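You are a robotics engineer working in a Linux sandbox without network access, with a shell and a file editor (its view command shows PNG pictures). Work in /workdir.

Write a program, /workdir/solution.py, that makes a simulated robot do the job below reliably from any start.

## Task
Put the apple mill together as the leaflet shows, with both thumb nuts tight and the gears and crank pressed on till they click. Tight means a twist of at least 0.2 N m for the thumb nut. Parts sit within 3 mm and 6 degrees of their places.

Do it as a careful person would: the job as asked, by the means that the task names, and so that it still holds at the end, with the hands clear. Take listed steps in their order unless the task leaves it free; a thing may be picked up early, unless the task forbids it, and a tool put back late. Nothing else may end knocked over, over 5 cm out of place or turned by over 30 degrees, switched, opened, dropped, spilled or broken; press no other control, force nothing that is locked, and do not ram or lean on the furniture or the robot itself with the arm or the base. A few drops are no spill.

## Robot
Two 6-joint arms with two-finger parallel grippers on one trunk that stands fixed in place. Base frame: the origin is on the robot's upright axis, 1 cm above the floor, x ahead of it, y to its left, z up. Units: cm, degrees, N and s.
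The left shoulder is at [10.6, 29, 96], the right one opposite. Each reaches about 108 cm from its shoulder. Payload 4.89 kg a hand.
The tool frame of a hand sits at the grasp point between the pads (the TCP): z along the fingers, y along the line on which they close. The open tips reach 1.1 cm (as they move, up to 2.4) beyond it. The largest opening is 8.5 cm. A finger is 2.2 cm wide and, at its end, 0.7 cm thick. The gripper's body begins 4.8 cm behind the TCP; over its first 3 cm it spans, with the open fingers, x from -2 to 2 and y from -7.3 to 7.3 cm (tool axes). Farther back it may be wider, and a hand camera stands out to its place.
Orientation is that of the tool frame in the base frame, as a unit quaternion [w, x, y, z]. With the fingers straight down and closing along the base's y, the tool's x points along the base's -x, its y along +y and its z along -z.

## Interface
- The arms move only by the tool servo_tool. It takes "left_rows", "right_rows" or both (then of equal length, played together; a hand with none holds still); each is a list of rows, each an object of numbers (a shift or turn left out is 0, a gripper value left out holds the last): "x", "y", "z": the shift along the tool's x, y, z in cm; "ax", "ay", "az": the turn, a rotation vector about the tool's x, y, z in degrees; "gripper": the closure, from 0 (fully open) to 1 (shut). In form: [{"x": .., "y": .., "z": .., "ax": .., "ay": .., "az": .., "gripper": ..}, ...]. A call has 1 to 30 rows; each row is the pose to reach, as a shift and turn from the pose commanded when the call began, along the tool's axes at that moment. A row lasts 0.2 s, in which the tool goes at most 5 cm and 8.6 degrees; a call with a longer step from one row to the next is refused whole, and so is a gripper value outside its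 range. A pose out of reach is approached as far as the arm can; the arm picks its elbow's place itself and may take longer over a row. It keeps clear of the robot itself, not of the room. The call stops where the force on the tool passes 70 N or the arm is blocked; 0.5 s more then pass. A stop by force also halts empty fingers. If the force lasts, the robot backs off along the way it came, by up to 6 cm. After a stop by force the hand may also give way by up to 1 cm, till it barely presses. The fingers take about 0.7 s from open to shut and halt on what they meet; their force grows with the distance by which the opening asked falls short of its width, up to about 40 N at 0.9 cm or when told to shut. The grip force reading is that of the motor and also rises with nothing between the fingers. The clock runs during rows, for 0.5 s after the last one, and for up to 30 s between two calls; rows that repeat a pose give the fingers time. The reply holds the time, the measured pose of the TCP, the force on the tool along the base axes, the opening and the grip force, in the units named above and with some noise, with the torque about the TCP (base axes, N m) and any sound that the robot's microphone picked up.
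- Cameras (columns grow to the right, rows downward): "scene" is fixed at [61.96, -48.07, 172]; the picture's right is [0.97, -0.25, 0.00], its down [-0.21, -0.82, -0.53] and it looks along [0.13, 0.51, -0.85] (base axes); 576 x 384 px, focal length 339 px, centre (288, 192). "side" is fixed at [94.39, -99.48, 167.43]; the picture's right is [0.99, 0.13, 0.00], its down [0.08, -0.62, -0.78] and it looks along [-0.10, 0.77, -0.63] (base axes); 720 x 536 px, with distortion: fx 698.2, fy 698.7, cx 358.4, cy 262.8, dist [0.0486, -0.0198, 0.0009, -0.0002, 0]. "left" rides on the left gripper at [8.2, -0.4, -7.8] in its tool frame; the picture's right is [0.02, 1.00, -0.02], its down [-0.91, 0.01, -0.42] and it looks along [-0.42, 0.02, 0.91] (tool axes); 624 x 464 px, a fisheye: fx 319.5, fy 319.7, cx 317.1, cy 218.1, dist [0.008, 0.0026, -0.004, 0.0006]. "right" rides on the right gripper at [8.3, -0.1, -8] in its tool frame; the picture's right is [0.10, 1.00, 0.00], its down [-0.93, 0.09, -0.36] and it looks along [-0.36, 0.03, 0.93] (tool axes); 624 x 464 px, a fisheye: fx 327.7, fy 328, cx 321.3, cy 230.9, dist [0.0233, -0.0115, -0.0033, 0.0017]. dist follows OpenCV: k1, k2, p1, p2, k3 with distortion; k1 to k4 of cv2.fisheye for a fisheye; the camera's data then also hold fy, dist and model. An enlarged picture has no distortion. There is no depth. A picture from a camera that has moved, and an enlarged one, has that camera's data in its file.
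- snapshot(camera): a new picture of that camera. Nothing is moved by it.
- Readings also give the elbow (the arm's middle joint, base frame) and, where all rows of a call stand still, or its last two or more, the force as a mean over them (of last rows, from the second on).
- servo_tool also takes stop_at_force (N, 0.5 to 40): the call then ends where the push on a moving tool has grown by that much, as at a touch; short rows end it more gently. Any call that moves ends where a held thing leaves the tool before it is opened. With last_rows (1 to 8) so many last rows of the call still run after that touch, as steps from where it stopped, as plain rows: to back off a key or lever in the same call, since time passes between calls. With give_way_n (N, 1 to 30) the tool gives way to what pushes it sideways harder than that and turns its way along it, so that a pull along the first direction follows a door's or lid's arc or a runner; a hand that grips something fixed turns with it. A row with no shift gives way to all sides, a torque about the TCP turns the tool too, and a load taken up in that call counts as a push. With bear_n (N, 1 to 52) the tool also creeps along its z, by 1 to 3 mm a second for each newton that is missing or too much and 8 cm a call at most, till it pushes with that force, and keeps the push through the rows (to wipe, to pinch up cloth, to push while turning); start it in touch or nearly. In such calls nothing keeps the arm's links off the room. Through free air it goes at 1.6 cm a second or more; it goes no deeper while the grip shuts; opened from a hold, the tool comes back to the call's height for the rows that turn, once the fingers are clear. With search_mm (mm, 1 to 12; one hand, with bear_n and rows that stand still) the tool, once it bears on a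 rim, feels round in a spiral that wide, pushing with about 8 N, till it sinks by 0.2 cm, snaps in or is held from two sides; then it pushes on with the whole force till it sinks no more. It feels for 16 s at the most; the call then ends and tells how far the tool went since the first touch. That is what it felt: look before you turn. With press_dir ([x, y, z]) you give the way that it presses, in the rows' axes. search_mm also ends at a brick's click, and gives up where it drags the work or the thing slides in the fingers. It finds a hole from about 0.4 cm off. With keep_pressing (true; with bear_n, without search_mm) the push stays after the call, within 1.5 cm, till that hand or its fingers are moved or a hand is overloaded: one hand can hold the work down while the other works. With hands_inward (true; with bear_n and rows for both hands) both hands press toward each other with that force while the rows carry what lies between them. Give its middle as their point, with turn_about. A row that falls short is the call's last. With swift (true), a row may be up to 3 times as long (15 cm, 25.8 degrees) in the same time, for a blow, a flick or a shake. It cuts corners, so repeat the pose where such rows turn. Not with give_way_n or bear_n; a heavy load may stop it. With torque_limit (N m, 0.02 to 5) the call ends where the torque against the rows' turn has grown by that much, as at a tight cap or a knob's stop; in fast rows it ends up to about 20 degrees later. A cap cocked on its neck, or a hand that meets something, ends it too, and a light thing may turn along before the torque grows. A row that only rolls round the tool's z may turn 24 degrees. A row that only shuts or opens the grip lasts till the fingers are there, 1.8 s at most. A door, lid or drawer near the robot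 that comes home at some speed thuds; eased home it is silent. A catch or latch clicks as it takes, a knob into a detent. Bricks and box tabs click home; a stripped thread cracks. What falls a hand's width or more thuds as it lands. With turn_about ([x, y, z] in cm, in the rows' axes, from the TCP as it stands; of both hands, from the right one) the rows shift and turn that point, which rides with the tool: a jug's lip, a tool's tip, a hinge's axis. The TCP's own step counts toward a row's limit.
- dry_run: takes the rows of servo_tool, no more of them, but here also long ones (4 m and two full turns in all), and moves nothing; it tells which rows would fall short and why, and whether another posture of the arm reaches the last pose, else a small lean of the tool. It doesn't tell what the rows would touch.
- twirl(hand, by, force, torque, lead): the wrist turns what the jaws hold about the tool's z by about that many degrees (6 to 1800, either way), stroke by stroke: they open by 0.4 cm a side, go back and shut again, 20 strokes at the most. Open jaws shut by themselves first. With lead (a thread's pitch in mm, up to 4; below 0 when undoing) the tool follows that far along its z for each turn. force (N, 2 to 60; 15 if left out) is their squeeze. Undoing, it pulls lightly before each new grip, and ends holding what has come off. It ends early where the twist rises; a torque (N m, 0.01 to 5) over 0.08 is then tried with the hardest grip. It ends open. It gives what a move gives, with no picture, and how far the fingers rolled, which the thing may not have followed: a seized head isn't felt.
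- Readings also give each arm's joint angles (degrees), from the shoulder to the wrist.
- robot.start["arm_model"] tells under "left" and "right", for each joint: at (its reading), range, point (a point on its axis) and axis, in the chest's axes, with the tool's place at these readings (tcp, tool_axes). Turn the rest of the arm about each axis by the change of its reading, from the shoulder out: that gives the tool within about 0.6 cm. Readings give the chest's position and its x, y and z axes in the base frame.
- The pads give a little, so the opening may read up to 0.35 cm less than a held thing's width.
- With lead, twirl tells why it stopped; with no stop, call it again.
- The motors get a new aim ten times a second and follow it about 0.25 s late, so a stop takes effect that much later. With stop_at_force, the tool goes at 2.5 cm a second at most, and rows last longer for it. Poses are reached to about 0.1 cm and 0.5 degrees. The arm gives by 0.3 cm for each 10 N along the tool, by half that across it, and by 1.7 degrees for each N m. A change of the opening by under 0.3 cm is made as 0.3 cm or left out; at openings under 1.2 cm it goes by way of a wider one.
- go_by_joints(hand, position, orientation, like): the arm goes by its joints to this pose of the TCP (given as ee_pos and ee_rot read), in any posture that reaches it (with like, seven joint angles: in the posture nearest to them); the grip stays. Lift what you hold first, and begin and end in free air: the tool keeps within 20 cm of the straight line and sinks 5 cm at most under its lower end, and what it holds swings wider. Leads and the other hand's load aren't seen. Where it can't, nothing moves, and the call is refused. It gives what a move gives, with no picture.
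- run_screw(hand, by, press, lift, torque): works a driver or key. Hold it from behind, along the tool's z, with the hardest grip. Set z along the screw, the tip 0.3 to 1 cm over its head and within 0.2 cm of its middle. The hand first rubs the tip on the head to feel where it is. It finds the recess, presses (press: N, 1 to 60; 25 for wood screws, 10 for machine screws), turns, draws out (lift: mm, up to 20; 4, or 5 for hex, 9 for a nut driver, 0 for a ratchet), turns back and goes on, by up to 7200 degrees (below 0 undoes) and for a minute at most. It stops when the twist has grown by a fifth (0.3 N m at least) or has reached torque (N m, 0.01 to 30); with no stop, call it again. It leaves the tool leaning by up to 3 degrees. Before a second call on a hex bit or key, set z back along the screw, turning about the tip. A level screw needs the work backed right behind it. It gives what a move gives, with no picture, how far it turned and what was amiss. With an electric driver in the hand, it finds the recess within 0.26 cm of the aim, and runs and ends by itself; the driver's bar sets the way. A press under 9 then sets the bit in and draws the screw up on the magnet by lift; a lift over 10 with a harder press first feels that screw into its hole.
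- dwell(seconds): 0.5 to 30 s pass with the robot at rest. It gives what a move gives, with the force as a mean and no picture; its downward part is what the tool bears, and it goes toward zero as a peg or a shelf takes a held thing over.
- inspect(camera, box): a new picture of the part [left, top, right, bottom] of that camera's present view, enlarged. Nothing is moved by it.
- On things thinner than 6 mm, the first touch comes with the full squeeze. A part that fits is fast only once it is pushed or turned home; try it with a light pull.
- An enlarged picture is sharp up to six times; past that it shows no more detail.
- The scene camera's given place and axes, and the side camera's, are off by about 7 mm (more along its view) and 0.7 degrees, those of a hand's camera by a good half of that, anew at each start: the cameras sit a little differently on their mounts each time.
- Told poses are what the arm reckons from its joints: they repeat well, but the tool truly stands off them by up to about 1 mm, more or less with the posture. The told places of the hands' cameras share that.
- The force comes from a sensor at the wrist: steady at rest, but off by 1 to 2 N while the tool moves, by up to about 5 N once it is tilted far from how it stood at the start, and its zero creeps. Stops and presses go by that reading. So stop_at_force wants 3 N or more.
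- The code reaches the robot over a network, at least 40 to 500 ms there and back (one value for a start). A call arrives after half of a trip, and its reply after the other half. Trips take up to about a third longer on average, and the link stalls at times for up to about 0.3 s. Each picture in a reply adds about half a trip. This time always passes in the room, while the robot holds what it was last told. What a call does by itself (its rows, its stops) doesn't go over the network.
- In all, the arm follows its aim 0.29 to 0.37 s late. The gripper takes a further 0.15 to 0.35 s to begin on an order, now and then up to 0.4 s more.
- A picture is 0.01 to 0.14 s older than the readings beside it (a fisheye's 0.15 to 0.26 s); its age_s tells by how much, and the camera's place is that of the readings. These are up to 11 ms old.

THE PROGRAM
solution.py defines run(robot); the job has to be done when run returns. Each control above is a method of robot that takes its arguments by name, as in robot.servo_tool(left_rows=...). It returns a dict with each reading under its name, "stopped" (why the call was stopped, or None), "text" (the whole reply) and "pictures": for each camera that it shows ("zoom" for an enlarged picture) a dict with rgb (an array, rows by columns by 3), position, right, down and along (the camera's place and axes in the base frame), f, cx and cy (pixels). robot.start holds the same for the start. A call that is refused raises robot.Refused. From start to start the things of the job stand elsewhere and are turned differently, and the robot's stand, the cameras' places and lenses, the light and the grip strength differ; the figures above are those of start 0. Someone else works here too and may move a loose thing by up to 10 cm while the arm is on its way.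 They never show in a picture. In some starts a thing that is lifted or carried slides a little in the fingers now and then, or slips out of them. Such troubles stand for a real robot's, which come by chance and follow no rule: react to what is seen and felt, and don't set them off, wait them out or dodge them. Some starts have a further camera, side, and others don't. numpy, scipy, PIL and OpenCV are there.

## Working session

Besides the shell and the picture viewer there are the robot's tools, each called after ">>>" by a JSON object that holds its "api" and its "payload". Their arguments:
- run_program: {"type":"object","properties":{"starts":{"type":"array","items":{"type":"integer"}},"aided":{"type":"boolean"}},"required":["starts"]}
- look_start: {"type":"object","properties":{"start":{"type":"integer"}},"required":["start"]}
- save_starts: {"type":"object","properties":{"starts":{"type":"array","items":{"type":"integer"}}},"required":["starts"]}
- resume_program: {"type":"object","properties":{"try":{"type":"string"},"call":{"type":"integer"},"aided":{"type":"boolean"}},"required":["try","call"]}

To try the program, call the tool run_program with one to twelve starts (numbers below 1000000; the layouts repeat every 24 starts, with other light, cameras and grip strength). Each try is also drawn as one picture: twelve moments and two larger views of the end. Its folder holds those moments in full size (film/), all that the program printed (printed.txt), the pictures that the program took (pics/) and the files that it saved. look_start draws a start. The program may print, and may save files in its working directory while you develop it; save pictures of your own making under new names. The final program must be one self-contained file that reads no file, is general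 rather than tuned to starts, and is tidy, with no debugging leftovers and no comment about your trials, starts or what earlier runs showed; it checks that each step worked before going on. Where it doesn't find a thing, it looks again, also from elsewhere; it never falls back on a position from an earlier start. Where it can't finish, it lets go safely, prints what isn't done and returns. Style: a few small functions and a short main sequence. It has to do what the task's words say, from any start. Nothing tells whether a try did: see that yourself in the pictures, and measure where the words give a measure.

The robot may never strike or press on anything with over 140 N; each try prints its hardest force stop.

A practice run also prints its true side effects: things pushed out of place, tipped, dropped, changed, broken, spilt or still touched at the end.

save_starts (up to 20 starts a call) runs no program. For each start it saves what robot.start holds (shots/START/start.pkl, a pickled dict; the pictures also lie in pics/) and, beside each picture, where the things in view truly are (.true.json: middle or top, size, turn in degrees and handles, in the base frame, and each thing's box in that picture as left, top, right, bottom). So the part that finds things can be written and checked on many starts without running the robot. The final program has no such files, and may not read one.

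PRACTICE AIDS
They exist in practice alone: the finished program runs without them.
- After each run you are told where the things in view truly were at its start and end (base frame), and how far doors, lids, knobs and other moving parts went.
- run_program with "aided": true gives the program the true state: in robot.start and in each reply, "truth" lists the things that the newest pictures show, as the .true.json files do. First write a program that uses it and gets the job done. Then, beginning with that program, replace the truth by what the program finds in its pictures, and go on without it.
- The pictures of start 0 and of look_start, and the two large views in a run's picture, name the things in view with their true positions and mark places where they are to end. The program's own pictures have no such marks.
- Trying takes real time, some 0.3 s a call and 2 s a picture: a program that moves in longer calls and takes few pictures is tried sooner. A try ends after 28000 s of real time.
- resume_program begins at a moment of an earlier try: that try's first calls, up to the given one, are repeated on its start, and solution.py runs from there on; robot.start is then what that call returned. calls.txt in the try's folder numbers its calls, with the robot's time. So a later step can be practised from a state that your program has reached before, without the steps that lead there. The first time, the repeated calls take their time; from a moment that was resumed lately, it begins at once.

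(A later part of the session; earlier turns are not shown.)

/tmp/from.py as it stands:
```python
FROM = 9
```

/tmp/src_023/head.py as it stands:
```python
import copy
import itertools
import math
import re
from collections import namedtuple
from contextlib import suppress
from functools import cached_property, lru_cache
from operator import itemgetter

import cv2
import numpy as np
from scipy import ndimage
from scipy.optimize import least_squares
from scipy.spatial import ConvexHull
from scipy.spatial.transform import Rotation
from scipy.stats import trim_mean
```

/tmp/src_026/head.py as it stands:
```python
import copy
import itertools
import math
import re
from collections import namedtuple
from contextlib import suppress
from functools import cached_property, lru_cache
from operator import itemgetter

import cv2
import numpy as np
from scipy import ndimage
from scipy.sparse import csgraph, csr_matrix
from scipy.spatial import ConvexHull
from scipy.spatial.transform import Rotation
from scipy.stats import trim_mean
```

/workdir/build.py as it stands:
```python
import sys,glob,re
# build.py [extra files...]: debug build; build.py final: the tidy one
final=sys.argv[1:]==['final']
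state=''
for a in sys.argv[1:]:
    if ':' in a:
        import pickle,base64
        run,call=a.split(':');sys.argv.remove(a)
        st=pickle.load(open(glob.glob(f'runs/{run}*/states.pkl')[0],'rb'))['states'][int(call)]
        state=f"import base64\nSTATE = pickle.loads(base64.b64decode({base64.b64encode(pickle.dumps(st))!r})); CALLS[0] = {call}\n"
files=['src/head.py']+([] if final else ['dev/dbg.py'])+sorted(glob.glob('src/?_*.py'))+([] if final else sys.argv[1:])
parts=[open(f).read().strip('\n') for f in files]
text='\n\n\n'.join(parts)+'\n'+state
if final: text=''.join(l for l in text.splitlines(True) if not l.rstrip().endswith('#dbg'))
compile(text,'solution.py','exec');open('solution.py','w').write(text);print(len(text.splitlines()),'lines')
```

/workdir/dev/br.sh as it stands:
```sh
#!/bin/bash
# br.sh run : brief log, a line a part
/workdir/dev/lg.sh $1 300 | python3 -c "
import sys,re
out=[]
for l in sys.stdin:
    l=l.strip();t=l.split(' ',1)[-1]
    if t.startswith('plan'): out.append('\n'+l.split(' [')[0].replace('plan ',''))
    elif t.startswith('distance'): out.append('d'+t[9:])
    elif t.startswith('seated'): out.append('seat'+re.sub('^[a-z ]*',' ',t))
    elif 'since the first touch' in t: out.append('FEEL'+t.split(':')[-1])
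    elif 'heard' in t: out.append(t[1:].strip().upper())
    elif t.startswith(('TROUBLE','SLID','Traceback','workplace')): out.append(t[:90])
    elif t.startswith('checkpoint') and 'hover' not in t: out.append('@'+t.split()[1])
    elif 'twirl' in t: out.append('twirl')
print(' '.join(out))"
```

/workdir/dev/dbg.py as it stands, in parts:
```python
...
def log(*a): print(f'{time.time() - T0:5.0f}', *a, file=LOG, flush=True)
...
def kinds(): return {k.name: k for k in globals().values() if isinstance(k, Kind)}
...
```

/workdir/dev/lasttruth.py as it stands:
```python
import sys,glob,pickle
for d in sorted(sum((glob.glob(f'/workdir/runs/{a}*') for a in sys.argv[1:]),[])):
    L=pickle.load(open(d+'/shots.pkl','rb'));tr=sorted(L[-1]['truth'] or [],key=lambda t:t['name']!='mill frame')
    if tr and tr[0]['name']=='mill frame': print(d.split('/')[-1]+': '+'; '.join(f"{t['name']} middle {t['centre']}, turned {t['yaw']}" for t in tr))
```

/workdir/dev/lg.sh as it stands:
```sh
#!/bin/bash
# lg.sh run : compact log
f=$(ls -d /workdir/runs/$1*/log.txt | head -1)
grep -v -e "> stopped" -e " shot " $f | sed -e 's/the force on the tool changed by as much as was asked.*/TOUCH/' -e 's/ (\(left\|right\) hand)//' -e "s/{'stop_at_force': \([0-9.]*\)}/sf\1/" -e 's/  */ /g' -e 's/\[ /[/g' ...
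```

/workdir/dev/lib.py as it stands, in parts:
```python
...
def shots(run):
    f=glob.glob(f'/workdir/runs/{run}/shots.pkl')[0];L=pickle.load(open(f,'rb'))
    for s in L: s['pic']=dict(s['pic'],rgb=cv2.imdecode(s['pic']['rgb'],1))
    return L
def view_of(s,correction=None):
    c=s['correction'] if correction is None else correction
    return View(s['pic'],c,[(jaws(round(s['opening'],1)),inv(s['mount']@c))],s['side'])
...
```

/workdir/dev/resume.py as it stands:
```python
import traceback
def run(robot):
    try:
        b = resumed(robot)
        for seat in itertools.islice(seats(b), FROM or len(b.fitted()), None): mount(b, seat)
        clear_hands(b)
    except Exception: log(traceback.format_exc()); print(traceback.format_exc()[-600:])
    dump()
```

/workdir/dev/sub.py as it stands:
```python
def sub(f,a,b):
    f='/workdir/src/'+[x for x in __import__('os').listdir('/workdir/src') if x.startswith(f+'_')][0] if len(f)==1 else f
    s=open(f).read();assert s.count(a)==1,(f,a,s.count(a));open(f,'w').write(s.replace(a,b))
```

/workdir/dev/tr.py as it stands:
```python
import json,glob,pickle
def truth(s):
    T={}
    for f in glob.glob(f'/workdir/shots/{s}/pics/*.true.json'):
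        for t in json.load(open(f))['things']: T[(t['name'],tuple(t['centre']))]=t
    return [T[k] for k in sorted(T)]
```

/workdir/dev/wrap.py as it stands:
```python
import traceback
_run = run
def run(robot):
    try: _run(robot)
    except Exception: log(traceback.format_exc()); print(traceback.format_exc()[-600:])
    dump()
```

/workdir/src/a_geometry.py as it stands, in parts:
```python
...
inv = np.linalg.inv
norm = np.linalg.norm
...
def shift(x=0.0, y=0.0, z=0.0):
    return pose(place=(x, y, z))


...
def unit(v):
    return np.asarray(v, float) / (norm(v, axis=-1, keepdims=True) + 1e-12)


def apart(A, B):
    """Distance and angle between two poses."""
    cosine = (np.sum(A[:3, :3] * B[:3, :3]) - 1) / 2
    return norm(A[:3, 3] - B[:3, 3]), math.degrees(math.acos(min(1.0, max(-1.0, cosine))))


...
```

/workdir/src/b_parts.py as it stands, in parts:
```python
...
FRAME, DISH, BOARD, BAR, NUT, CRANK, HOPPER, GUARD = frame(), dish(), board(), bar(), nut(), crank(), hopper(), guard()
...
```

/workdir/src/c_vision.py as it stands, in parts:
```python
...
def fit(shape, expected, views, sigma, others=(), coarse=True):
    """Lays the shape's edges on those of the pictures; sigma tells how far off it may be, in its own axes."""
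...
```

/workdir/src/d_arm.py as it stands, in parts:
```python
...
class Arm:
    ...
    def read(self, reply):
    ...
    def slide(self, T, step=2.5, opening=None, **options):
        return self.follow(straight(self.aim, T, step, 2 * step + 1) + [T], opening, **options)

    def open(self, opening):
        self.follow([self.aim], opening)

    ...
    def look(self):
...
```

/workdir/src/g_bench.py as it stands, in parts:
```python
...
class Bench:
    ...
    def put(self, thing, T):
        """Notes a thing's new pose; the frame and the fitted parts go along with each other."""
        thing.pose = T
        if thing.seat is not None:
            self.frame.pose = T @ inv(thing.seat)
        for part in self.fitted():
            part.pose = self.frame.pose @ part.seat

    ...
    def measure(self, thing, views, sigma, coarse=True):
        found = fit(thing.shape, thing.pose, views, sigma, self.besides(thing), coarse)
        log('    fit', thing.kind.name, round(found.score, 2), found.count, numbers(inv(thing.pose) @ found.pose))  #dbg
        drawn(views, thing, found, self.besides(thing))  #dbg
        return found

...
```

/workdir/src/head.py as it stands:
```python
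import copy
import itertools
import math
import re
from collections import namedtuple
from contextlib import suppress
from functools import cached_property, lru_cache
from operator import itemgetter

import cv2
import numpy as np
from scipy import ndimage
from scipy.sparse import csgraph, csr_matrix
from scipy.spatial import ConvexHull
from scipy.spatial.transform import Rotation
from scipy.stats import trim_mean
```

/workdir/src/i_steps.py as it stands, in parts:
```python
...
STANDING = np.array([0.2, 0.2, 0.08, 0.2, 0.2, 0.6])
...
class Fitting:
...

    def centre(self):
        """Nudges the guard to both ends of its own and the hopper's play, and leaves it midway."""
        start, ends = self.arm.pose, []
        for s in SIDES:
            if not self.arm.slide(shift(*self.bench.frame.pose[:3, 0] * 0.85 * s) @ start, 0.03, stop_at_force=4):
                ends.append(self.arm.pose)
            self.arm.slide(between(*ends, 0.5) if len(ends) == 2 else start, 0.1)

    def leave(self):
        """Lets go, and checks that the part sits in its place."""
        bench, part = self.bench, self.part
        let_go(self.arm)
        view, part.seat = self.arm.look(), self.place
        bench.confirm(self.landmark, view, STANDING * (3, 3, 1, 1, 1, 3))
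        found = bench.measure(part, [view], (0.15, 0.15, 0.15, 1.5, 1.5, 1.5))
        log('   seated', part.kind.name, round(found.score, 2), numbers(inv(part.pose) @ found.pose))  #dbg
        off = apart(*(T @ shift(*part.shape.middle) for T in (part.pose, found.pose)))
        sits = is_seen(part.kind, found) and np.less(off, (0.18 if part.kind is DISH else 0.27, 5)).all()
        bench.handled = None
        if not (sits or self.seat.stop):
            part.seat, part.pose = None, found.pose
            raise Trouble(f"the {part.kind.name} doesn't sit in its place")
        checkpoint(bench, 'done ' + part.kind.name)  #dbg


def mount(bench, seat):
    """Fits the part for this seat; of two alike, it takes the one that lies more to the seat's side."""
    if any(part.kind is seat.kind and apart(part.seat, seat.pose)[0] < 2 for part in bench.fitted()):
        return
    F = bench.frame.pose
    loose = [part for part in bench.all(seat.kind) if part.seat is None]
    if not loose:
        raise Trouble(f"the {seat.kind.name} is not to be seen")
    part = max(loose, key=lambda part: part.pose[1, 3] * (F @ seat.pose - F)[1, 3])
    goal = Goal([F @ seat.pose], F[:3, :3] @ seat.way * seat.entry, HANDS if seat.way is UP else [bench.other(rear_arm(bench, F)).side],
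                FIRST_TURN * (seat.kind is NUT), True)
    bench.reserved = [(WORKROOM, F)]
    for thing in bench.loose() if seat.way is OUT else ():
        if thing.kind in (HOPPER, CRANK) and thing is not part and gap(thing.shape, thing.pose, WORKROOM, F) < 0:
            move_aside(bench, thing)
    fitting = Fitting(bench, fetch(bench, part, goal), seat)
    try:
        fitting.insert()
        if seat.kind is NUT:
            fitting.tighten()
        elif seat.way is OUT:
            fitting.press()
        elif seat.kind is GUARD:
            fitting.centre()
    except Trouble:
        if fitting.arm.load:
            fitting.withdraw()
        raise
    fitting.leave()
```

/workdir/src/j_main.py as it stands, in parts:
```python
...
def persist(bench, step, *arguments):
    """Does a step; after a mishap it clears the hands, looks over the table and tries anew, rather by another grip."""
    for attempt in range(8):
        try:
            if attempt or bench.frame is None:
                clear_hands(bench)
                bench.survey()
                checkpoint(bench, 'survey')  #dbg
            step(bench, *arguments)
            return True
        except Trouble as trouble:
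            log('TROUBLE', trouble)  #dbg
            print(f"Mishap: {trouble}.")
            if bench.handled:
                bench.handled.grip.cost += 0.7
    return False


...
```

```bash
cd /workdir && echo "FROM = 0" > /tmp/from.py && python3 build.py dev/resume.py /tmp/from.py 030_start56:400
```

```text
1982 lines
```

>>> {"api": "resume_program", "payload": {"try": "030_start56", "call": 400, "aided": true}}

```text
start 56: the program ran to its end; ended at 1286 s after 26 calls; force stops 0; side effects: none; picture: runs/031_start56/film.png
truly, at the start (base frame, cm): mill frame middle [88.8, 19.9, 81.3], turned 96.0 degrees; pulp dish middle [59.9, 40.0, 76.4], turned -173.0 degrees; long roller middle [71.9, 42.1, 78.1], turned -163.0 degrees; short roller middle [80.9, 43.6, 78.1], turned -163.0 degrees; scraper board middle [58.8, 49.5, 78.5], turned -98.0 degrees; bearing bar middle [71.4, -22.2, 74.8], turned -157.0 degrees; scraper board middle [56.8, 57.3, 78.5], turned -101.0 degrees; bearing bar middle [94.3, -21.6, 74.8], turned -99.0 degrees; hopper middle [91.2, -4.0, 78.4], turned 31.0 degrees; finger guard middle [69.0, 68.5, 75.3], turned -176.0 degrees; large gear middle [83.5, -27.7, 75.6], turned -106.0 degrees; small gear middle [65.6, 18.8, 75.6], turned 32.0 degrees; crank middle [63.6, 0.6, 75.4], turned -6.0 degrees; thumb nut middle [75.7, -13.9, 75.2], turned -157.0 degrees; thumb nut middle [66.1, 26.0, 75.2], turned 162.0 degrees
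truly, at the end (base frame, cm): mill frame middle [71.3, 1.5, 81.3], turned -179.0 degrees; pulp dish middle [71.4, 0.2, 77.8], turned 1.0 degrees; long roller middle [68.4, 1.8, 85.6], turned -179.0 degrees; short roller middle [74.2, 0.8, 85.6], turned -179.0 degrees; scraper board middle [64.7, 0.0, 86.5], turned -179.0 degrees; bearing bar middle [71.5, -6.9, 86.9], turned -179.0 degrees; scraper board middle [77.9, 0.3, 86.5], turned -179.0 degrees; bearing bar middle [71.2, 7.3, 86.9], turned -179.0 degrees; hopper middle [71.2, 0.1, 92.9], turned 1.0 degrees; finger guard middle [71.1, 0.0, 97.0], turned -179.0 degrees; large gear middle [68.3, 9.7, 85.6], turned 1.0 degrees; small gear middle [74.1, 9.8, 85.6], turned -179.0 degrees; crank middle [68.2, 14.0, 82.6], turned -179.0 degrees; thumb nut middle [71.4, -6.9, 88.5], turned 72.0 degrees; thumb nut middle [71.2, 7.3, 88.5], turned 165.0 degrees
```

```bash
cd /workdir; dev/lg.sh 031_start56 170 | grep -v -e checkpoint | tail -24 | cut -c1-175; python3 dev/lasttruth.py 031 | python3 dev/judge.py
```

```text
 1193 fit finger guard .86 77 [.04 .04 .06 -.16 .13 .01]
 1193 fit finger guard .87 70 [.07 .02 .18 -.13 -.48 -.08]
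 1193 fit hopper .75 329 [.01 -.06 . .01 -.01 .04]
 1193 hover off [-.08 -.01 .01 .32 .19 -.24]
 1197 #415 l 11 sf6 at [71.35 .43 99.4] err [.09 . -.96 .02 .33 .23] F [.2 .2 2.4] M [.0 .29 -.02] w 2.41 stopped in row 9: TOUCH
 1197 distance .65
 1212 #416 l 3 {'bear_n': 8, 'search_mm': 3, 'press_dir': [-.005434356806833177, .00040586681488380687, .9999851514088726]} at [71.33 .16 98.69] err F [-.2 .7 2.] M [.04 
 1212 > the left tool went since the first touch: [-.1, -.26, -.65]
 1214 #417 l 2 at [71.36 .16 98.69] err [-.03 0 . 0 .11 .] F [. -.2 .3] M [.05 .06 .01] w 2.41 
 1215 fit finger guard .65 77 [-.01 .02 .02 -.12 .07 -.01]
 1215 fit finger guard .9 71 [.04 .03 .15 -.16 2.35 -.07]
 1215 SLID [.04 .03 .15 -.16 2.35 -.07]
 1215 fit hopper .7 313 [-.05 .18 0 0 .01 -.08]
 1215 distance .12
 1223 #419 l 30 sf4 at [71.63 .13 98.76] err [.56 0 -.08 -.04 .36 -.06] F [-.1 .1 .3] M [.02 .05 .0] w 2.41 stopped in row 17: TOUCH
 1226 #420 l 4 at [71.39 .15 98.73] err [-.05 .02 -.02 -.03 -.21 -.06] F [1.5 -.2 2.2] M [.04 .24 -.03] w 2.41 
 1236 #421 l 30 sf4 at [70.9 .12 98.75] err [-.41 . -.02 -.03 -.44 -.07] F [2.5 .2 2.3] M [.04 .03 -.04] w 2.41 stopped in row 23: TOUCH
 1240 #422 l 5 at [71.14 .14 98.73] err [.13 .02 .02 . -.06 .] F [-.3 1.1 3.] M [-.05 .09 -.01] w 2.41 
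 1242 #423 l 1 at [71.19 .11 98.6] err [.01 -.01 .15 0 .06 .] F [.3 .3 -.1] M [-.05 .04 -.02] w 3.25 
 1243 #424 l 5 at [70.74 .08 107.58] err [-.04 0 .05 . -.06 .] F [.7 .8 -.3] M [-.1 .09 -.04] w 3.25 
 1244 fit hopper .72 479 [.27 .02 -.01 -.07 -.06 -.04]
 1244 fit finger guard .82 115 [-.09 -.04 .13 .35 .17 -.1]
 1244 seated finger guard .82 [-.09 -.04 .13 .35 .17 -.1]
 1248 #426 l 30 at [40.28 68.06 112.97] err [-.24 -.16 .03 .04 -.11 .18] F [.2 .5 -.1] M [-.04 .03 -.03] w 3.25 
031_start56 14 [(0.34, 'finger guard', [0.23, 0.25, 0.05], 0), (0.19, 'hopper', [0.12, 0.15, 0.0], 0), (0.14, 'scraper board', [0.03, 0.13, -0.02], 0)] turn 0
```

```bash
cd /workdir && cat > /tmp/t7.py <<'EOF'
exec(open('/workdir/dev/lib.py').read())
K=kinds();E=[]
for d in sorted(sum((glob.glob(f'/workdir/runs/{a}*') for a in '022 023_start[024] 024_start0 026_start5 029 030'.split()),[])):
    L=pickle.load(open(d+'/shots.pkl','rb'));S=pickle.load(open(d+'/states.pkl','rb'));FT=S['fits'];st=S['states'][max(S['states'])]
    F=[f['pose'] for f in FT if f['name']=='frame'][-1];row=[]
    for n in (len(L)-2,len(L)-1):
        s=L[n];s['pic']=dict(s['pic'],rgb=cv2.imdecode(s['pic']['rgb'],1));v=view_of(s)
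        H=[f['pose'] for f in FT if f['name']=='hopper' and f['shot']==n][-1];g=[f for f in FT if f['name']=='finger guard' and f['shot']==n][0];G=g['expected'] if n==len(L)-2 else g['pose']
        O=[(K[x[0]].shape,F@x[2]) for x in st['things'] if x[2] is not None and x[0] not in('hopper','finger guard')]+[(HOPPER.shape,H),(GUARD.shape,G)]
        f=fit(FRAME.shape,F,[v],STANDING*(1,1,1,.3,.3,1),O)
        o=np.mean([t['centre'] for t in L[-1]['truth'] if t['name'] in('bearing bar','thumb nut')],0);tg=[t['centre'] for t in s['truth'] if t['name']=='finger guard'][0]
        true=((tg-o)@F[:3,:3])[:2];seen=(inv(f.pose)@G)[:2,3];row+=[*(seen-true)];print(d[-11:] if n==len(L)-2 else '|',f.count,round(f.score,2),'true',true,'err',seen-true,end=' ')
    print();E.append(row)
print(np.sqrt((np.array(E)**2).mean(0)))
EOF
python3 /tmp/t7.py
```

```text
022_start10 45 0.87 true [ 0.02 -0.08] err [-0.06 -0.03] | 180 0.84 true [ 0.02 -0.08] err [-0.06 -0.09] 
/023_start0 0 0.0 true [0.17 0.17] err [0.05 0.01] | 43 0.51 true [0.15 0.07] err [-0.01  0.13] 
/023_start2 111 0.65 true [-0.03 -0.01] err [-0.   -0.04] | 153 0.7 true [-0.03 -0.01] err [ 0.05 -0.08] 
/023_start4 9 0.78 true [-0.14  0.17] err [ 0.01 -0.04] | 71 0.85 true [-0.14  0.17] err [-0.05 -0.07] 
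/024_start0 0 0.0 true [-0.    0.18] err [ 0.02 -0.02] | 15 0.54 true [-0.    0.18] err [0.05 0.05] 
/026_start5 39 0.66 true [-0.09 -0.11] err [-0.09 -0.13] | 107 0.67 true [-0.09 -0.11] err [-0.14 -0.16] 
/029_start1 156 0.83 true [-0.11 -0.07] err [-0.07  0.05] | 198 0.84 true [-0.01 -0.05] err [-0.02  0.1 ] 
/029_start3 39 0.91 true [-0.2  -0.11] err [ 0.02 -0.03] | 85 0.8 true [-0.2  -0.11] err [-0.01 -0.08] 
/029_start7 69 0.78 true [-0.2  -0.09] err [ 0.06 -0.01] | 204 0.74 true [-0.1  -0.07] err [-0.1  0. ] 
030_start56 44 0.72 true [-0.3   0.14] err [-0.05 -0.04] | 61 0.83 true [-0.3   0.14] err [-0.04 -0.03] 
030_start57 0 0.0 true [-0.08  0.05] err [-0.16  0.07] | 81 0.86 true [-0.08  0.05] err [0.04 0.1 ] 
030_start59 50 0.92 true [ 0.13 -0.1 ] err [0.09 0.04] | 82 0.85 true [ 0.13 -0.1 ] err [0.07 0.1 ] 
030_start74 0 0.0 true [-0.15  0.15] err [-0.07  0.06] | 48 0.78 true [-0.15  0.15] err [0.04 0.02] 
030_start77 111 0.64 true [-0.03 -0.16] err [ 0.05 -0.07] | 151 0.67 true [-0.03 -0.16] err [-0.04 -0.09] 
030_start78 59 0.79 true [ 0.03 -0.25] err [ 0.18 -0.13] | 77 0.85 true [ 0.03 -0.25] err [ 0.19 -0.14] 
[0.08 0.06 0.08 0.09]
```

```bash
cd /workdir && python3 - <<'EOF'
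s=open('/tmp/t7.py').read()
s=s.replace("for n in (len(L)-2,len(L)-1)","for n in (len(L)-2,)").replace("STANDING*(1,1,1,.3,.3,1)","STANDING")
a=s.index("seen=(inv(f.pose)");b=s.index("    print();E")
s=s[:a]+"row=[x for P in (F,f.pose) for h in (0,10,21.7) for x in ((G-P@shift(z=h))[:3,3]@F[:3,:3])[:2]-true]\n"+s[b:].replace("print();","")
exec(s);print(abs(np.array(E)).max(0))
EOF
```

```text
[0.1  0.08 0.1  0.08 0.1  0.08 0.08 0.07 0.08 0.06 0.08 0.06]
[0.17 0.17 0.17 0.17 0.17 0.17 0.18 0.14 0.18 0.13 0.18 0.13]
```

```bash
cd /workdir && python3 - <<'EOF'
exec(open('dev/sub.py').read())
s=open('src/i_steps.py').read()
a=s.index('    def centre');b=s.index('    def leave')
s=s[:a]+'''    def centre(self, F):
        """Slides the guard to the middle of the frame, last seen at F, since its play adds to the hopper's."""
        bench, frame = self.bench, self.bench.frame
        if apart(frame.pose, F)[0] < 0.7:
            bench.put(frame, F)
            bench.put(frame, bench.measure(frame, [self.arm.look()], STANDING).pose)
            for _ in range(4):
                off = (frame.pose @ self.place - self.part.pose)[:2, 3]
                log('    off centre', off)  #dbg
                if norm(off) < 0.06 or not self.arm.slide(shift(*off + 0.03 * unit(off)) @ self.arm.aim, 0.05, stop_at_force=5):
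                    break

'''+s[b:]
open('src/i_steps.py','w').write(s)
sub('i','fitting.centre()','fitting.centre(F)')
EOF
python3 build.py dev/resume.py /tmp/from.py 030_start56:400
```

```text
1986 lines
```

>>> {"api": "resume_program", "payload": {"try": "030_start56", "call": 400, "aided": true}}

```text
start 56: the program ran to its end; ended at 1289 s after 26 calls; force stops 0; side effects: none; picture: runs/032_start56/film.png
truly, at the start (base frame, cm): mill frame middle [88.8, 19.9, 81.3], turned 96.0 degrees; pulp dish middle [59.9, 40.0, 76.4], turned -173.0 degrees; long roller middle [71.9, 42.1, 78.1], turned -163.0 degrees; short roller middle [80.9, 43.6, 78.1], turned -163.0 degrees; scraper board middle [58.8, 49.5, 78.5], turned -98.0 degrees; bearing bar middle [71.4, -22.2, 74.8], turned -157.0 degrees; scraper board middle [56.8, 57.3, 78.5], turned -101.0 degrees; bearing bar middle [94.3, -21.6, 74.8], turned -99.0 degrees; hopper middle [91.2, -4.0, 78.4], turned 31.0 degrees; finger guard middle [69.0, 68.5, 75.3], turned -176.0 degrees; large gear middle [83.5, -27.7, 75.6], turned -106.0 degrees; small gear middle [65.6, 18.8, 75.6], turned 32.0 degrees; crank middle [63.6, 0.6, 75.4], turned -6.0 degrees; thumb nut middle [75.7, -13.9, 75.2], turned -157.0 degrees; thumb nut middle [66.1, 26.0, 75.2], turned 162.0 degrees
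truly, at the end (base frame, cm): mill frame middle [71.3, 1.5, 81.3], turned -179.0 degrees; pulp dish middle [71.4, 0.2, 77.8], turned 1.0 degrees; long roller middle [68.4, 1.8, 85.6], turned -179.0 degrees; short roller middle [74.2, 0.8, 85.6], turned -179.0 degrees; scraper board middle [64.7, 0.1, 86.5], turned -179.0 degrees; bearing bar middle [71.5, -6.9, 86.9], turned -179.0 degrees; scraper board middle [77.9, 0.4, 86.5], turned -179.0 degrees; bearing bar middle [71.2, 7.3, 86.9], turned -179.0 degrees; hopper middle [71.3, 0.3, 92.9], turned 1.0 degrees; finger guard middle [71.3, 0.4, 97.0], turned -179.0 degrees; large gear middle [68.3, 9.7, 85.6], turned 1.0 degrees; small gear middle [74.1, 9.8, 85.6], turned -179.0 degrees; crank middle [68.2, 14.0, 82.6], turned -179.0 degrees; thumb nut middle [71.4, -6.9, 88.5], turned 72.0 degrees; thumb nut middle [71.2, 7.3, 88.5], turned 165.0 degrees
```

```bash
cd /workdir; dev/lg.sh 032_start56 170 | grep -v -e checkpoint | tail -20 | cut -c1-175; python3 dev/lasttruth.py 032 | python3 dev/judge.py
```

```text
 30 fit hopper .74 331 [-.02 0 . .03 .01 .01]
 30 hover off [-.02 -.01 -.03 .1 -.1 -.03]
 33 #417 l 11 sf6 at [71.4 .39 99.7] err [.09 -.02 -1.21 -.12 .11 -.01] F [-.2 .6 -.9] M [-.07 .01 -.03] w 2.41 stopped in row 7: TOUCH
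 33 distance .91
 72 #418 l 3 {'bear_n': 8, 'search_mm': 3, 'press_dir': [-.0016292064745683003, -.002179833811398231, .9999962969985536]} at [71.53 .47 98.76] err F [-1.3 -4.9 5.8] M [-.
 72 > the left tool went since the first touch: [-.04, .1, -.14]
 74 #419 l 2 at [71.55 .46 98.76] err [-.02 -.01 . 0 0 -.11] F [-1.5 -4.2 5.6] M [-.19 -.02 -.29] w 2.41 
 75 fit finger guard .84 78 [.03 .03 .07 -.11 .23 -.15]
 75 fit finger guard .89 71 [.06 .02 .19 -.1 .05 -.15]
 75 fit hopper .72 316 [-.07 -.03 0 .11 -.02 .57]
 75 distance -.05
 77 fit frame .42 13 [. .03 . . . -.01]
 77 off centre [-.35 -.15]
 83 #422 l 10 sf5 at [71.36 .49 98.76] err [-.21 .18 . -.34 .11 .46] F [.7 .3 1.] M [-.13 .06 -.05] w 2.41 stopped in row 10: TOUCH
 85 #423 l 1 at [71.36 .49 98.75] err [. . .01 0 . .] F [.3 .4 -.5] M [-.07 .04 -.03] w 3.19 
 86 #424 l 5 at [71.26 .51 107.72] err [-.01 .02 .04 0 . .] F [.4 .1 -1.] M [.0 .07 -.03] w 3.19 
 87 fit hopper .72 477 [-.18 -.18 .09 .03 -.05 .1]
 87 fit finger guard .79 115 [.02 .05 .13 .09 .2 -.05]
 87 seated finger guard .79 [.02 .05 .13 .09 .2 -.05]
 90 #426 l 29 at [40.13 68. 112.91] err [-.09 -.09 .09 .04 -.11 -.03] F [.3 . -.2] M [.03 .05 -.03] w 3.19 
032_start56 14 [(0.16, 'finger guard', [0.02, -0.15, 0.05], 0), (0.1, 'pulp dish', [-0.08, 0.05, -0.02], 0), (0.1, 'crank', [-0.02, 0.1, -0.02], 0)] turn 0
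```

```bash
cd /workdir && python3 - <<'EOF'
exec(open('dev/sub.py').read())
sub('i','''            for _ in range(4):
                off = (frame.pose @ self.place - self.part.pose)[:2, 3]
                log('    off centre', off)  #dbg
                if norm(off) < 0.06 or not self.arm.slide(shift(*off + 0.03 * unit(off)) @ self.arm.aim, 0.05, stop_at_force=5):
                    break
''','''            self.arm.slide(shift(z=0.05 + 0.03 * max(0, self.arm.force[2])) @ self.arm.pose)
            for _ in range(3):
                off = (frame.pose @ self.place - self.part.pose)[:2, 3]
                log('    off centre', off)  #dbg
                if norm(off) > 0.06:
                    self.arm.slide(shift(*off + 0.03 * unit(off)) @ self.arm.aim, 0.05, stop_at_force=5)
''')
sub('j','except Trouble as trouble:','except (Trouble, ValueError) as trouble:')
sub('j',"log('TROUBLE', trouble)  #dbg","log('TROUBLE', trouble, '' if isinstance(trouble, Trouble) else __import__('traceback').format_exc())  #dbg")
EOF
sed -i "s/out.append(t\[:90\])/out.append(t[:90] if t[0]!='S' else 'SLID')/" dev/br.sh
for r in 029_start7 030_start57 030_start77; do dev/lg.sh $r 200 | grep -B2 "TROUBLE.*slipped" | sed 's/err.*F/F/' | cut -c1-150; done; python3 build.py dev/wrap.py
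```

```text
 267 #87 r 17 at [92.94 -56.33 93.88] F [. .9 .1] M [-.14 .03 .0] w .59 stopped in row 4: the held thing left the tool; the commanded pose is now the 
 268 #88 r 2 sf10 at [92.94 -56.33 93.87] F [.3 .8 .] M [-.14 .05 -.02] w .0 
 268 TROUBLE the long roller slipped out of the fingers
--
 713 #262 l 1 at [84.98 14.6 83.52] F [.7 .1 -.7] M [-.03 .01 .01] w 1.0 
 715 #263 l 7 sf16 at [84.97 14.61 86.54] F [.7 -.1 -.4] M [.01 .04 .0] w .0 stopped in row 7: the held thing left the tool; the commanded pose is now
 715 TROUBLE the scraper board slipped out of the fingers
--
 1218 #388 r 1 at [66.29 -65.95 77.86] F [-.3 1.5 .7] M [-.25 -.04 -.02] w 2.89 
 1220 #389 r 7 sf16 at [66.21 -65.96 80.85] F [.3 1.6 -.2] M [-.26 .05 -.03] w .0 stopped in row 7: the held thing left the tool; the commanded pose i
 1220 TROUBLE the thumb nut slipped out of the fingers
--
 1924 #556 r 30 at [81.23 2.26 100.77] F [.7 1.5 .6] M [-.3 .06 .08] w .0 stopped in row 7: the held thing left the tool; the commanded pose is now th
 1929 #557 r 30 sf4 at [80.07 -2.08 100.75] F [1.4 2.5 .7] M [-.4 .15 .13] w .0 
 1929 TROUBLE the crank slipped out of the fingers
 858 #355 l 15 at [98.3 40.31 96.33] F [-1.1 .8 .7] M [-.12 -.14 -.03] w 3.36 stopped in row 5: the held thing left the tool; the commanded pose is no
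 860 #356 l 2 sf10 at [98.29 40.31 96.33] F [-1.2 .5 .5] M [-.08 -.15 -.01] w .0 
 860 TROUBLE the long roller slipped out of the fingers
 288 > heard: thud
 289 #70 l 2 sf10 at [68.15 6.83 97.13] F [-.5 .1 .] M [-.02 -.06 .03] w .0 
 289 TROUBLE the pulp dish slipped out of the fingers
--
 1674 > heard: thud
 1675 #393 r 3 sf10 at [89.31 -50.48 101.68] F [-.8 -.8 -.2] M [.13 -.1 -.07] w .0 
 1675 TROUBLE the hopper slipped out of the fingers
1980 lines
```

>>> {"api": "run_program", "payload": {"starts": [72,76,58,73,75,79], "aided": true}}

```text
start 72: the program ran to its end; ended at 1563 s after 503 calls; force stops 0; side effects: none; picture: runs/033_start72/film.png
truly, at the start (base frame, cm): mill frame middle [82.0, 11.0, 80.1], turned -84.0 degrees; pulp dish middle [72.5, 29.6, 75.3], turned 100.0 degrees; long roller middle [91.0, 36.8, 77.0], turned -7.0 degrees; short roller middle [82.2, 39.0, 77.0], turned -7.0 degrees; scraper board middle [63.9, 40.7, 77.4], turned -68.0 degrees; bearing bar middle [87.6, -20.6, 73.6], turned 5.0 degrees; scraper board middle [63.4, 48.4, 77.4], turned -61.0 degrees; bearing bar middle [82.4, -30.9, 73.6], turned -130.0 degrees; hopper middle [88.5, -8.5, 77.3], turned -179.0 degrees; finger guard middle [67.0, 57.9, 74.1], turned 174.0 degrees; large gear middle [66.5, -18.3, 74.4], turned 68.0 degrees; small gear middle [64.6, 1.3, 74.4], turned 30.0 degrees; crank middle [109.4, -26.3, 74.2], turned -128.0 degrees; thumb nut middle [61.9, 21.4, 74.0], turned -86.0 degrees; thumb nut middle [70.4, -34.7, 74.0], turned 68.0 degrees
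truly, at the end (base frame, cm): mill frame middle [73.2, 5.1, 80.1], turned -161.0 degrees; pulp dish middle [73.7, 4.0, 76.7], turned 19.0 degrees; long roller middle [70.3, 4.5, 84.5], turned -160.0 degrees; short roller middle [76.2, 5.3, 84.5], turned -160.0 degrees; scraper board middle [67.4, 1.7, 85.4], turned -161.0 degrees; bearing bar middle [71.3, 10.6, 85.8], turned 19.0 degrees; scraper board middle [79.9, 6.1, 85.4], turned -161.0 degrees; bearing bar middle [76.0, -2.7, 85.8], turned 20.0 degrees; hopper middle [73.7, 3.9, 91.8], turned 20.0 degrees; finger guard middle [73.6, 3.9, 95.8], turned -160.0 degrees; large gear middle [67.7, 11.9, 84.5], turned -160.0 degrees; small gear middle [73.1, 13.9, 84.5], turned -160.0 degrees; crank middle [66.2, 16.0, 81.5], turned -160.0 degrees; thumb nut middle [71.3, 10.6, 87.4], turned -59.0 degrees; thumb nut middle [76.0, -2.8, 87.4], turned 88.0 degrees
Mishap: the small gear slipped out of the fingers.
Mishap: the finger guard slipped out of the fingers.
The mill is put together.

start 76: the program ran to its end; ended at 1555 s after 513 calls; force stops 0; side effects: none; picture: runs/033_start76/film.png
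truly, at the start (base frame, cm): mill frame middle [83.2, 18.6, 80.6], turned -75.0 degrees; pulp dish middle [62.3, 34.6, 75.7], turned 9.0 degrees; long roller middle [97.3, 41.3, 77.4], turned -76.0 degrees; short roller middle [96.2, 50.3, 77.4], turned -76.0 degrees; scraper board middle [60.6, 44.7, 77.8], turned -70.0 degrees; bearing bar middle [102.2, -10.0, 74.0], turned 2.0 degrees; scraper board middle [70.7, 54.5, 77.8], turned -77.0 degrees; bearing bar middle [93.3, -22.6, 74.0], turned 153.0 degrees; hopper middle [90.6, -0.4, 77.7], turned 14.0 degrees; finger guard middle [87.3, 60.2, 74.5], turned 6.0 degrees; large gear middle [78.5, -30.8, 74.8], turned -159.0 degrees; small gear middle [73.4, -4.7, 74.8], turned 139.0 degrees; crank middle [75.5, -14.4, 74.6], turned -28.0 degrees; thumb nut middle [77.3, 39.0, 74.4], turned 156.0 degrees; thumb nut middle [68.3, 20.4, 74.4], turned -102.0 degrees
truly, at the end (base frame, cm): mill frame middle [71.0, 18.6, 80.6], turned -149.0 degrees; pulp dish middle [71.7, 17.5, 77.1], turned 31.0 degrees; long roller middle [68.4, 17.5, 84.9], turned -149.0 degrees; short roller middle [74.0, 19.5, 84.9], turned -149.0 degrees; scraper board middle [66.1, 14.1, 85.8], turned 31.0 degrees; bearing bar middle [75.4, 11.5, 86.2], turned 31.0 degrees; scraper board middle [77.4, 21.0, 85.8], turned 31.0 degrees; bearing bar middle [68.0, 23.6, 86.2], turned -150.0 degrees; hopper middle [71.8, 17.5, 92.2], turned -149.0 degrees; finger guard middle [71.9, 17.5, 96.2], turned 31.0 degrees; large gear middle [64.3, 24.3, 84.9], turned 31.0 degrees; small gear middle [69.3, 27.2, 84.9], turned -149.0 degrees; crank middle [62.1, 28.0, 81.9], turned -149.0 degrees; thumb nut middle [75.3, 11.5, 87.8], turned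 -180.0 degrees; thumb nut middle [68.0, 23.7, 87.8], turned -74.0 degrees
Mishap: the pulp dish slipped out of the fingers.
Mishap: the scraper board slipped out of the fingers.
Mishap: the bearing bar is not where it was.
The mill is put together.

start 58: the program ran to its end; ended at 1309 s after 395 calls; force stops 0; side effects: none; picture: runs/033_start58/film.png
truly, at the start (base frame, cm): mill frame middle [83.5, -8.4, 82.0], turned -92.0 degrees; pulp dish middle [77.2, 11.5, 77.2], turned 23.0 degrees; long roller middle [87.5, -34.4, 78.9], turned -100.0 degrees; short roller middle [90.2, -25.7, 78.9], turned -100.0 degrees; scraper board middle [70.9, 18.7, 79.3], turned -82.0 degrees; bearing bar middle [64.2, -41.8, 75.5], turned -97.0 degrees; scraper board middle [74.2, 26.9, 79.3], turned -84.0 degrees; bearing bar middle [96.7, -53.5, 75.5], turned -76.0 degrees; hopper middle [102.9, 18.9, 79.2], turned 60.0 degrees; finger guard middle [94.6, 41.2, 76.0], turned 36.0 degrees; large gear middle [67.4, -13.9, 76.3], turned -98.0 degrees; small gear middle [71.1, -34.8, 76.3], turned -93.0 degrees; crank middle [80.4, -51.3, 76.1], turned 162.0 degrees; thumb nut middle [64.6, -28.2, 75.9], turned 122.0 degrees; thumb nut middle [63.5, -2.1, 75.9], turned -32.0 degrees
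truly, at the end (base frame, cm): mill frame middle [73.1, 4.0, 82.0], turned 0.0 degrees; pulp dish middle [73.1, 5.2, 78.6], turned 0.0 degrees; long roller middle [76.0, 3.6, 86.4], turned 0.0 degrees; short roller middle [70.2, 4.7, 86.4], turned 0.0 degrees; scraper board middle [79.7, 5.2, 87.3], turned 0.0 degrees; bearing bar middle [73.1, 12.4, 87.7], turned 0.0 degrees; scraper board middle [66.5, 5.2, 87.3], turned 0.0 degrees; bearing bar middle [73.1, -1.9, 87.7], turned -180.0 degrees; hopper middle [73.1, 5.2, 93.7], turned 0.0 degrees; finger guard middle [73.2, 5.2, 97.7], turned 0.0 degrees; large gear middle [76.0, -4.3, 86.4], turned -180.0 degrees; small gear middle [70.2, -4.4, 86.4], turned -180.0 degrees; crank middle [76.0, -8.6, 83.4], turned 0.0 degrees; thumb nut middle [73.1, -1.9, 89.3], turned 102.0 degrees; thumb nut middle [73.1, 12.3, 89.3], turned -21.0 degrees
The mill is put together.

start 73: the program ran to its end; ended at 1456 s after 466 calls; force stops 0; side effects: none; picture: runs/033_start73/film.png
truly, at the start (base frame, cm): mill frame middle [93.2, -19.0, 81.0], turned -14.0 degrees; pulp dish middle [73.7, 4.2, 76.1], turned -108.0 degrees; long roller middle [88.2, -42.6, 77.8], turned -105.0 degrees; short roller middle [91.7, -34.2, 77.8], turned -105.0 degrees; scraper board middle [81.7, 16.7, 78.2], turned -112.0 degrees; bearing bar middle [77.8, -56.5, 74.5], turned -29.0 degrees; scraper board middle [78.7, 23.0, 78.2], turned -94.0 degrees; bearing bar middle [80.0, -70.1, 74.5], turned -146.0 degrees; hopper middle [101.4, 11.3, 78.1], turned 11.0 degrees; finger guard middle [95.4, 35.2, 75.0], turned 54.0 degrees; large gear middle [62.7, -56.7, 75.3], turned 27.0 degrees; small gear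 middle [104.4, -3.5, 75.3], turned 62.0 degrees; crank middle [67.8, -13.4, 75.1], turned -17.0 degrees; thumb nut middle [59.4, -37.8, 74.9], turned 129.0 degrees; thumb nut middle [84.1, 0.0, 74.9], turned 69.0 degrees; roller rest middle [91.0, -38.8, 76.0], turned -105.0 degrees
truly, at the end (base frame, cm): mill frame middle [74.1, -13.3, 81.0], turned -15.0 degrees; pulp dish middle [74.4, -12.0, 77.5], turned 165.0 degrees; long roller middle [76.8, -14.4, 85.3], turned -15.0 degrees; short roller middle [71.5, -11.8, 85.3], turned -15.0 degrees; scraper board middle [68.0, -10.4, 86.2], turned 165.0 degrees; bearing bar middle [76.3, -5.2, 86.6], turned -15.0 degrees; scraper board middle [80.8, -13.8, 86.2], turned -15.0 degrees; bearing bar middle [72.6, -18.9, 86.6], turned 165.0 degrees; hopper middle [74.5, -12.1, 92.6], turned -15.0 degrees; finger guard middle [74.6, -12.2, 96.7], turned -15.0 degrees; large gear middle [74.8, -22.0, 85.3], turned 165.0 degrees; small gear middle [69.2, -20.5, 85.3], turned -15.0 degrees; crank middle [73.5, -26.2, 82.3], turned -15.0 degrees; thumb nut middle [76.2, -5.2, 88.2], turned 136.0 degrees; thumb nut middle [72.6, -18.9, 88.2], turned 29.0 degrees
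The mill is put together.

start 75: the program ran to its end; ended at 808 s after 308 calls; force stops 0; side effects: none; picture: runs/033_start75/film.png
truly, at the start (base frame, cm): mill frame middle [72.5, 26.3, 80.3], turned -170.0 degrees; pulp dish middle [78.3, 46.9, 75.4], turned 82.0 degrees; long roller middle [85.0, 1.3, 77.1], turned -67.0 degrees; short roller middle [82.5, 10.0, 77.1], turned -67.0 degrees; scraper board middle [52.9, 46.8, 77.5], turned -61.0 degrees; bearing bar middle [80.7, -7.3, 73.7], turned 11.0 degrees; scraper board middle [60.4, 56.5, 77.5], turned -89.0 degrees; bearing bar middle [85.3, -13.2, 73.7], turned 17.0 degrees; hopper middle [75.7, 65.7, 77.4], turned 174.0 degrees; finger guard middle [57.8, 75.5, 74.2], turned 121.0 degrees; large gear middle [78.8, -25.5, 74.5], turned -175.0 degrees; small gear middle [64.4, 4.7, 74.5], turned 107.0 degrees; crank middle [66.3, -18.0, 74.3], turned 144.0 degrees; thumb nut middle [56.0, 23.1, 74.1], turned 127.0 degrees; thumb nut middle [60.5, -11.7, 74.1], turned 161.0 degrees; roller rest middle [84.8, 6.0, 75.2], turned -67.0 degrees
truly, at the end (base frame, cm): mill frame middle [72.5, 26.3, 80.3], turned -170.0 degrees; pulp dish middle [72.8, 25.2, 76.8], turned -170.0 degrees; long roller middle [85.0, 1.3, 77.1], turned -67.0 degrees; short roller middle [82.5, 10.0, 77.1], turned -67.0 degrees; scraper board middle [52.9, 46.8, 77.5], turned -61.0 degrees; bearing bar middle [80.7, -7.3, 73.7], turned 11.0 degrees; scraper board middle [60.4, 56.5, 77.5], turned -89.0 degrees; bearing bar middle [85.3, -13.2, 73.7], turned 17.0 degrees; hopper middle [102.0, -6.0, 77.4], turned -46.0 degrees; finger guard middle [57.8, 75.5, 74.2], turned 121.0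 degrees; large gear middle [78.8, -25.5, 74.5], turned -175.0 degrees; small gear middle [64.4, 4.7, 74.5], turned 107.0 degrees; crank middle [66.3, -18.0, 74.3], turned 144.0 degrees; thumb nut middle [56.0, 23.1, 74.1], turned 127.0 degrees; thumb nut middle [60.5, -11.7, 74.1], turned 161.0 degrees
Mishap: the pulp dish slipped out of the fingers.
Mishap: the pulp dish is not where it was.
Mishap: there is no way to move the pulp dish.
Mishap: the pulp dish is not to be seen.
Mishap: the pulp dish is not where it was.
Mishap: the pulp dish is not where it was.
Mishap: the pulp dish is not to be seen.
Mishap: the pulp dish is not to be seen.
Not fitted: pulp dish, long roller, short roller, scraper board, bearing bar, thumb nut, small gear, large gear, crank, hopper, finger guard.

start 79: the program ran to its end; ended at 1308 s after 436 calls; force stops 0; side effects: none; picture: runs/033_start79/film.png
truly, at the start (base frame, cm): mill frame middle [89.4, -26.5, 82.0], turned -94.0 degrees; pulp dish middle [98.8, -7.2, 77.1], turned 69.0 degrees; long roller middle [91.4, -57.0, 78.9], turned -74.0 degrees; short roller middle [90.0, -48.0, 78.9], turned -74.0 degrees; scraper board middle [82.5, 3.3, 79.2], turned -88.0 degrees; bearing bar middle [82.2, -63.7, 75.5], turned 166.0 degrees; scraper board middle [85.5, 14.5, 79.2], turned -102.0 degrees; bearing bar middle [85.0, -76.7, 75.5], turned -15.0 degrees; hopper middle [108.3, 13.8, 79.1], turned -20.0 degrees; finger guard middle [75.3, 14.6, 76.0], turned 77.0 degrees; large gear middle [73.0, -51.9, 76.3], turned 54.0 degrees; small gear middle [68.8, -39.1, 76.3], turned -22.0 degrees; crank middle [61.6, -52.6, 76.1], turned -83.0 degrees; thumb nut middle [66.2, -66.0, 75.9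], turned -172.0 degrees; thumb nut middle [70.9, -22.8, 75.9], turned 41.0 degrees
truly, at the end (base frame, cm): mill frame middle [78.4, -22.6, 82.0], turned -15.0 degrees; pulp dish middle [78.8, -21.4, 78.5], turned 166.0 degrees; long roller middle [81.1, -23.7, 86.4], turned -15.0 degrees; short roller middle [75.8, -21.2, 86.4], turned -15.0 degrees; scraper board middle [85.1, -23.1, 87.2], turned -15.0 degrees; bearing bar middle [80.5, -14.5, 87.7], turned 166.0 degrees; scraper board middle [72.3, -19.7, 87.2], turned 165.0 degrees; bearing bar middle [77.0, -28.3, 87.7], turned -15.0 degrees; hopper middle [78.7, -21.5, 93.6], turned -15.0 degrees; finger guard middle [78.8, -21.5, 97.7], turned -15.0 degrees; large gear middle [79.1, -31.3, 86.4], turned 165.0 degrees; small gear middle [73.4, -29.9, 86.4], turned -14.0 degrees; crank middle [78.0, -35.6, 83.4], turned -15.0 degrees; thumb nut middle [76.9, -28.3, 89.3], turned 174.0 degrees; thumb nut middle [80.5, -14.5, 89.3], turned 32.0 degrees
Mishap: the fingers missed the pulp dish.
The mill is put together.
```

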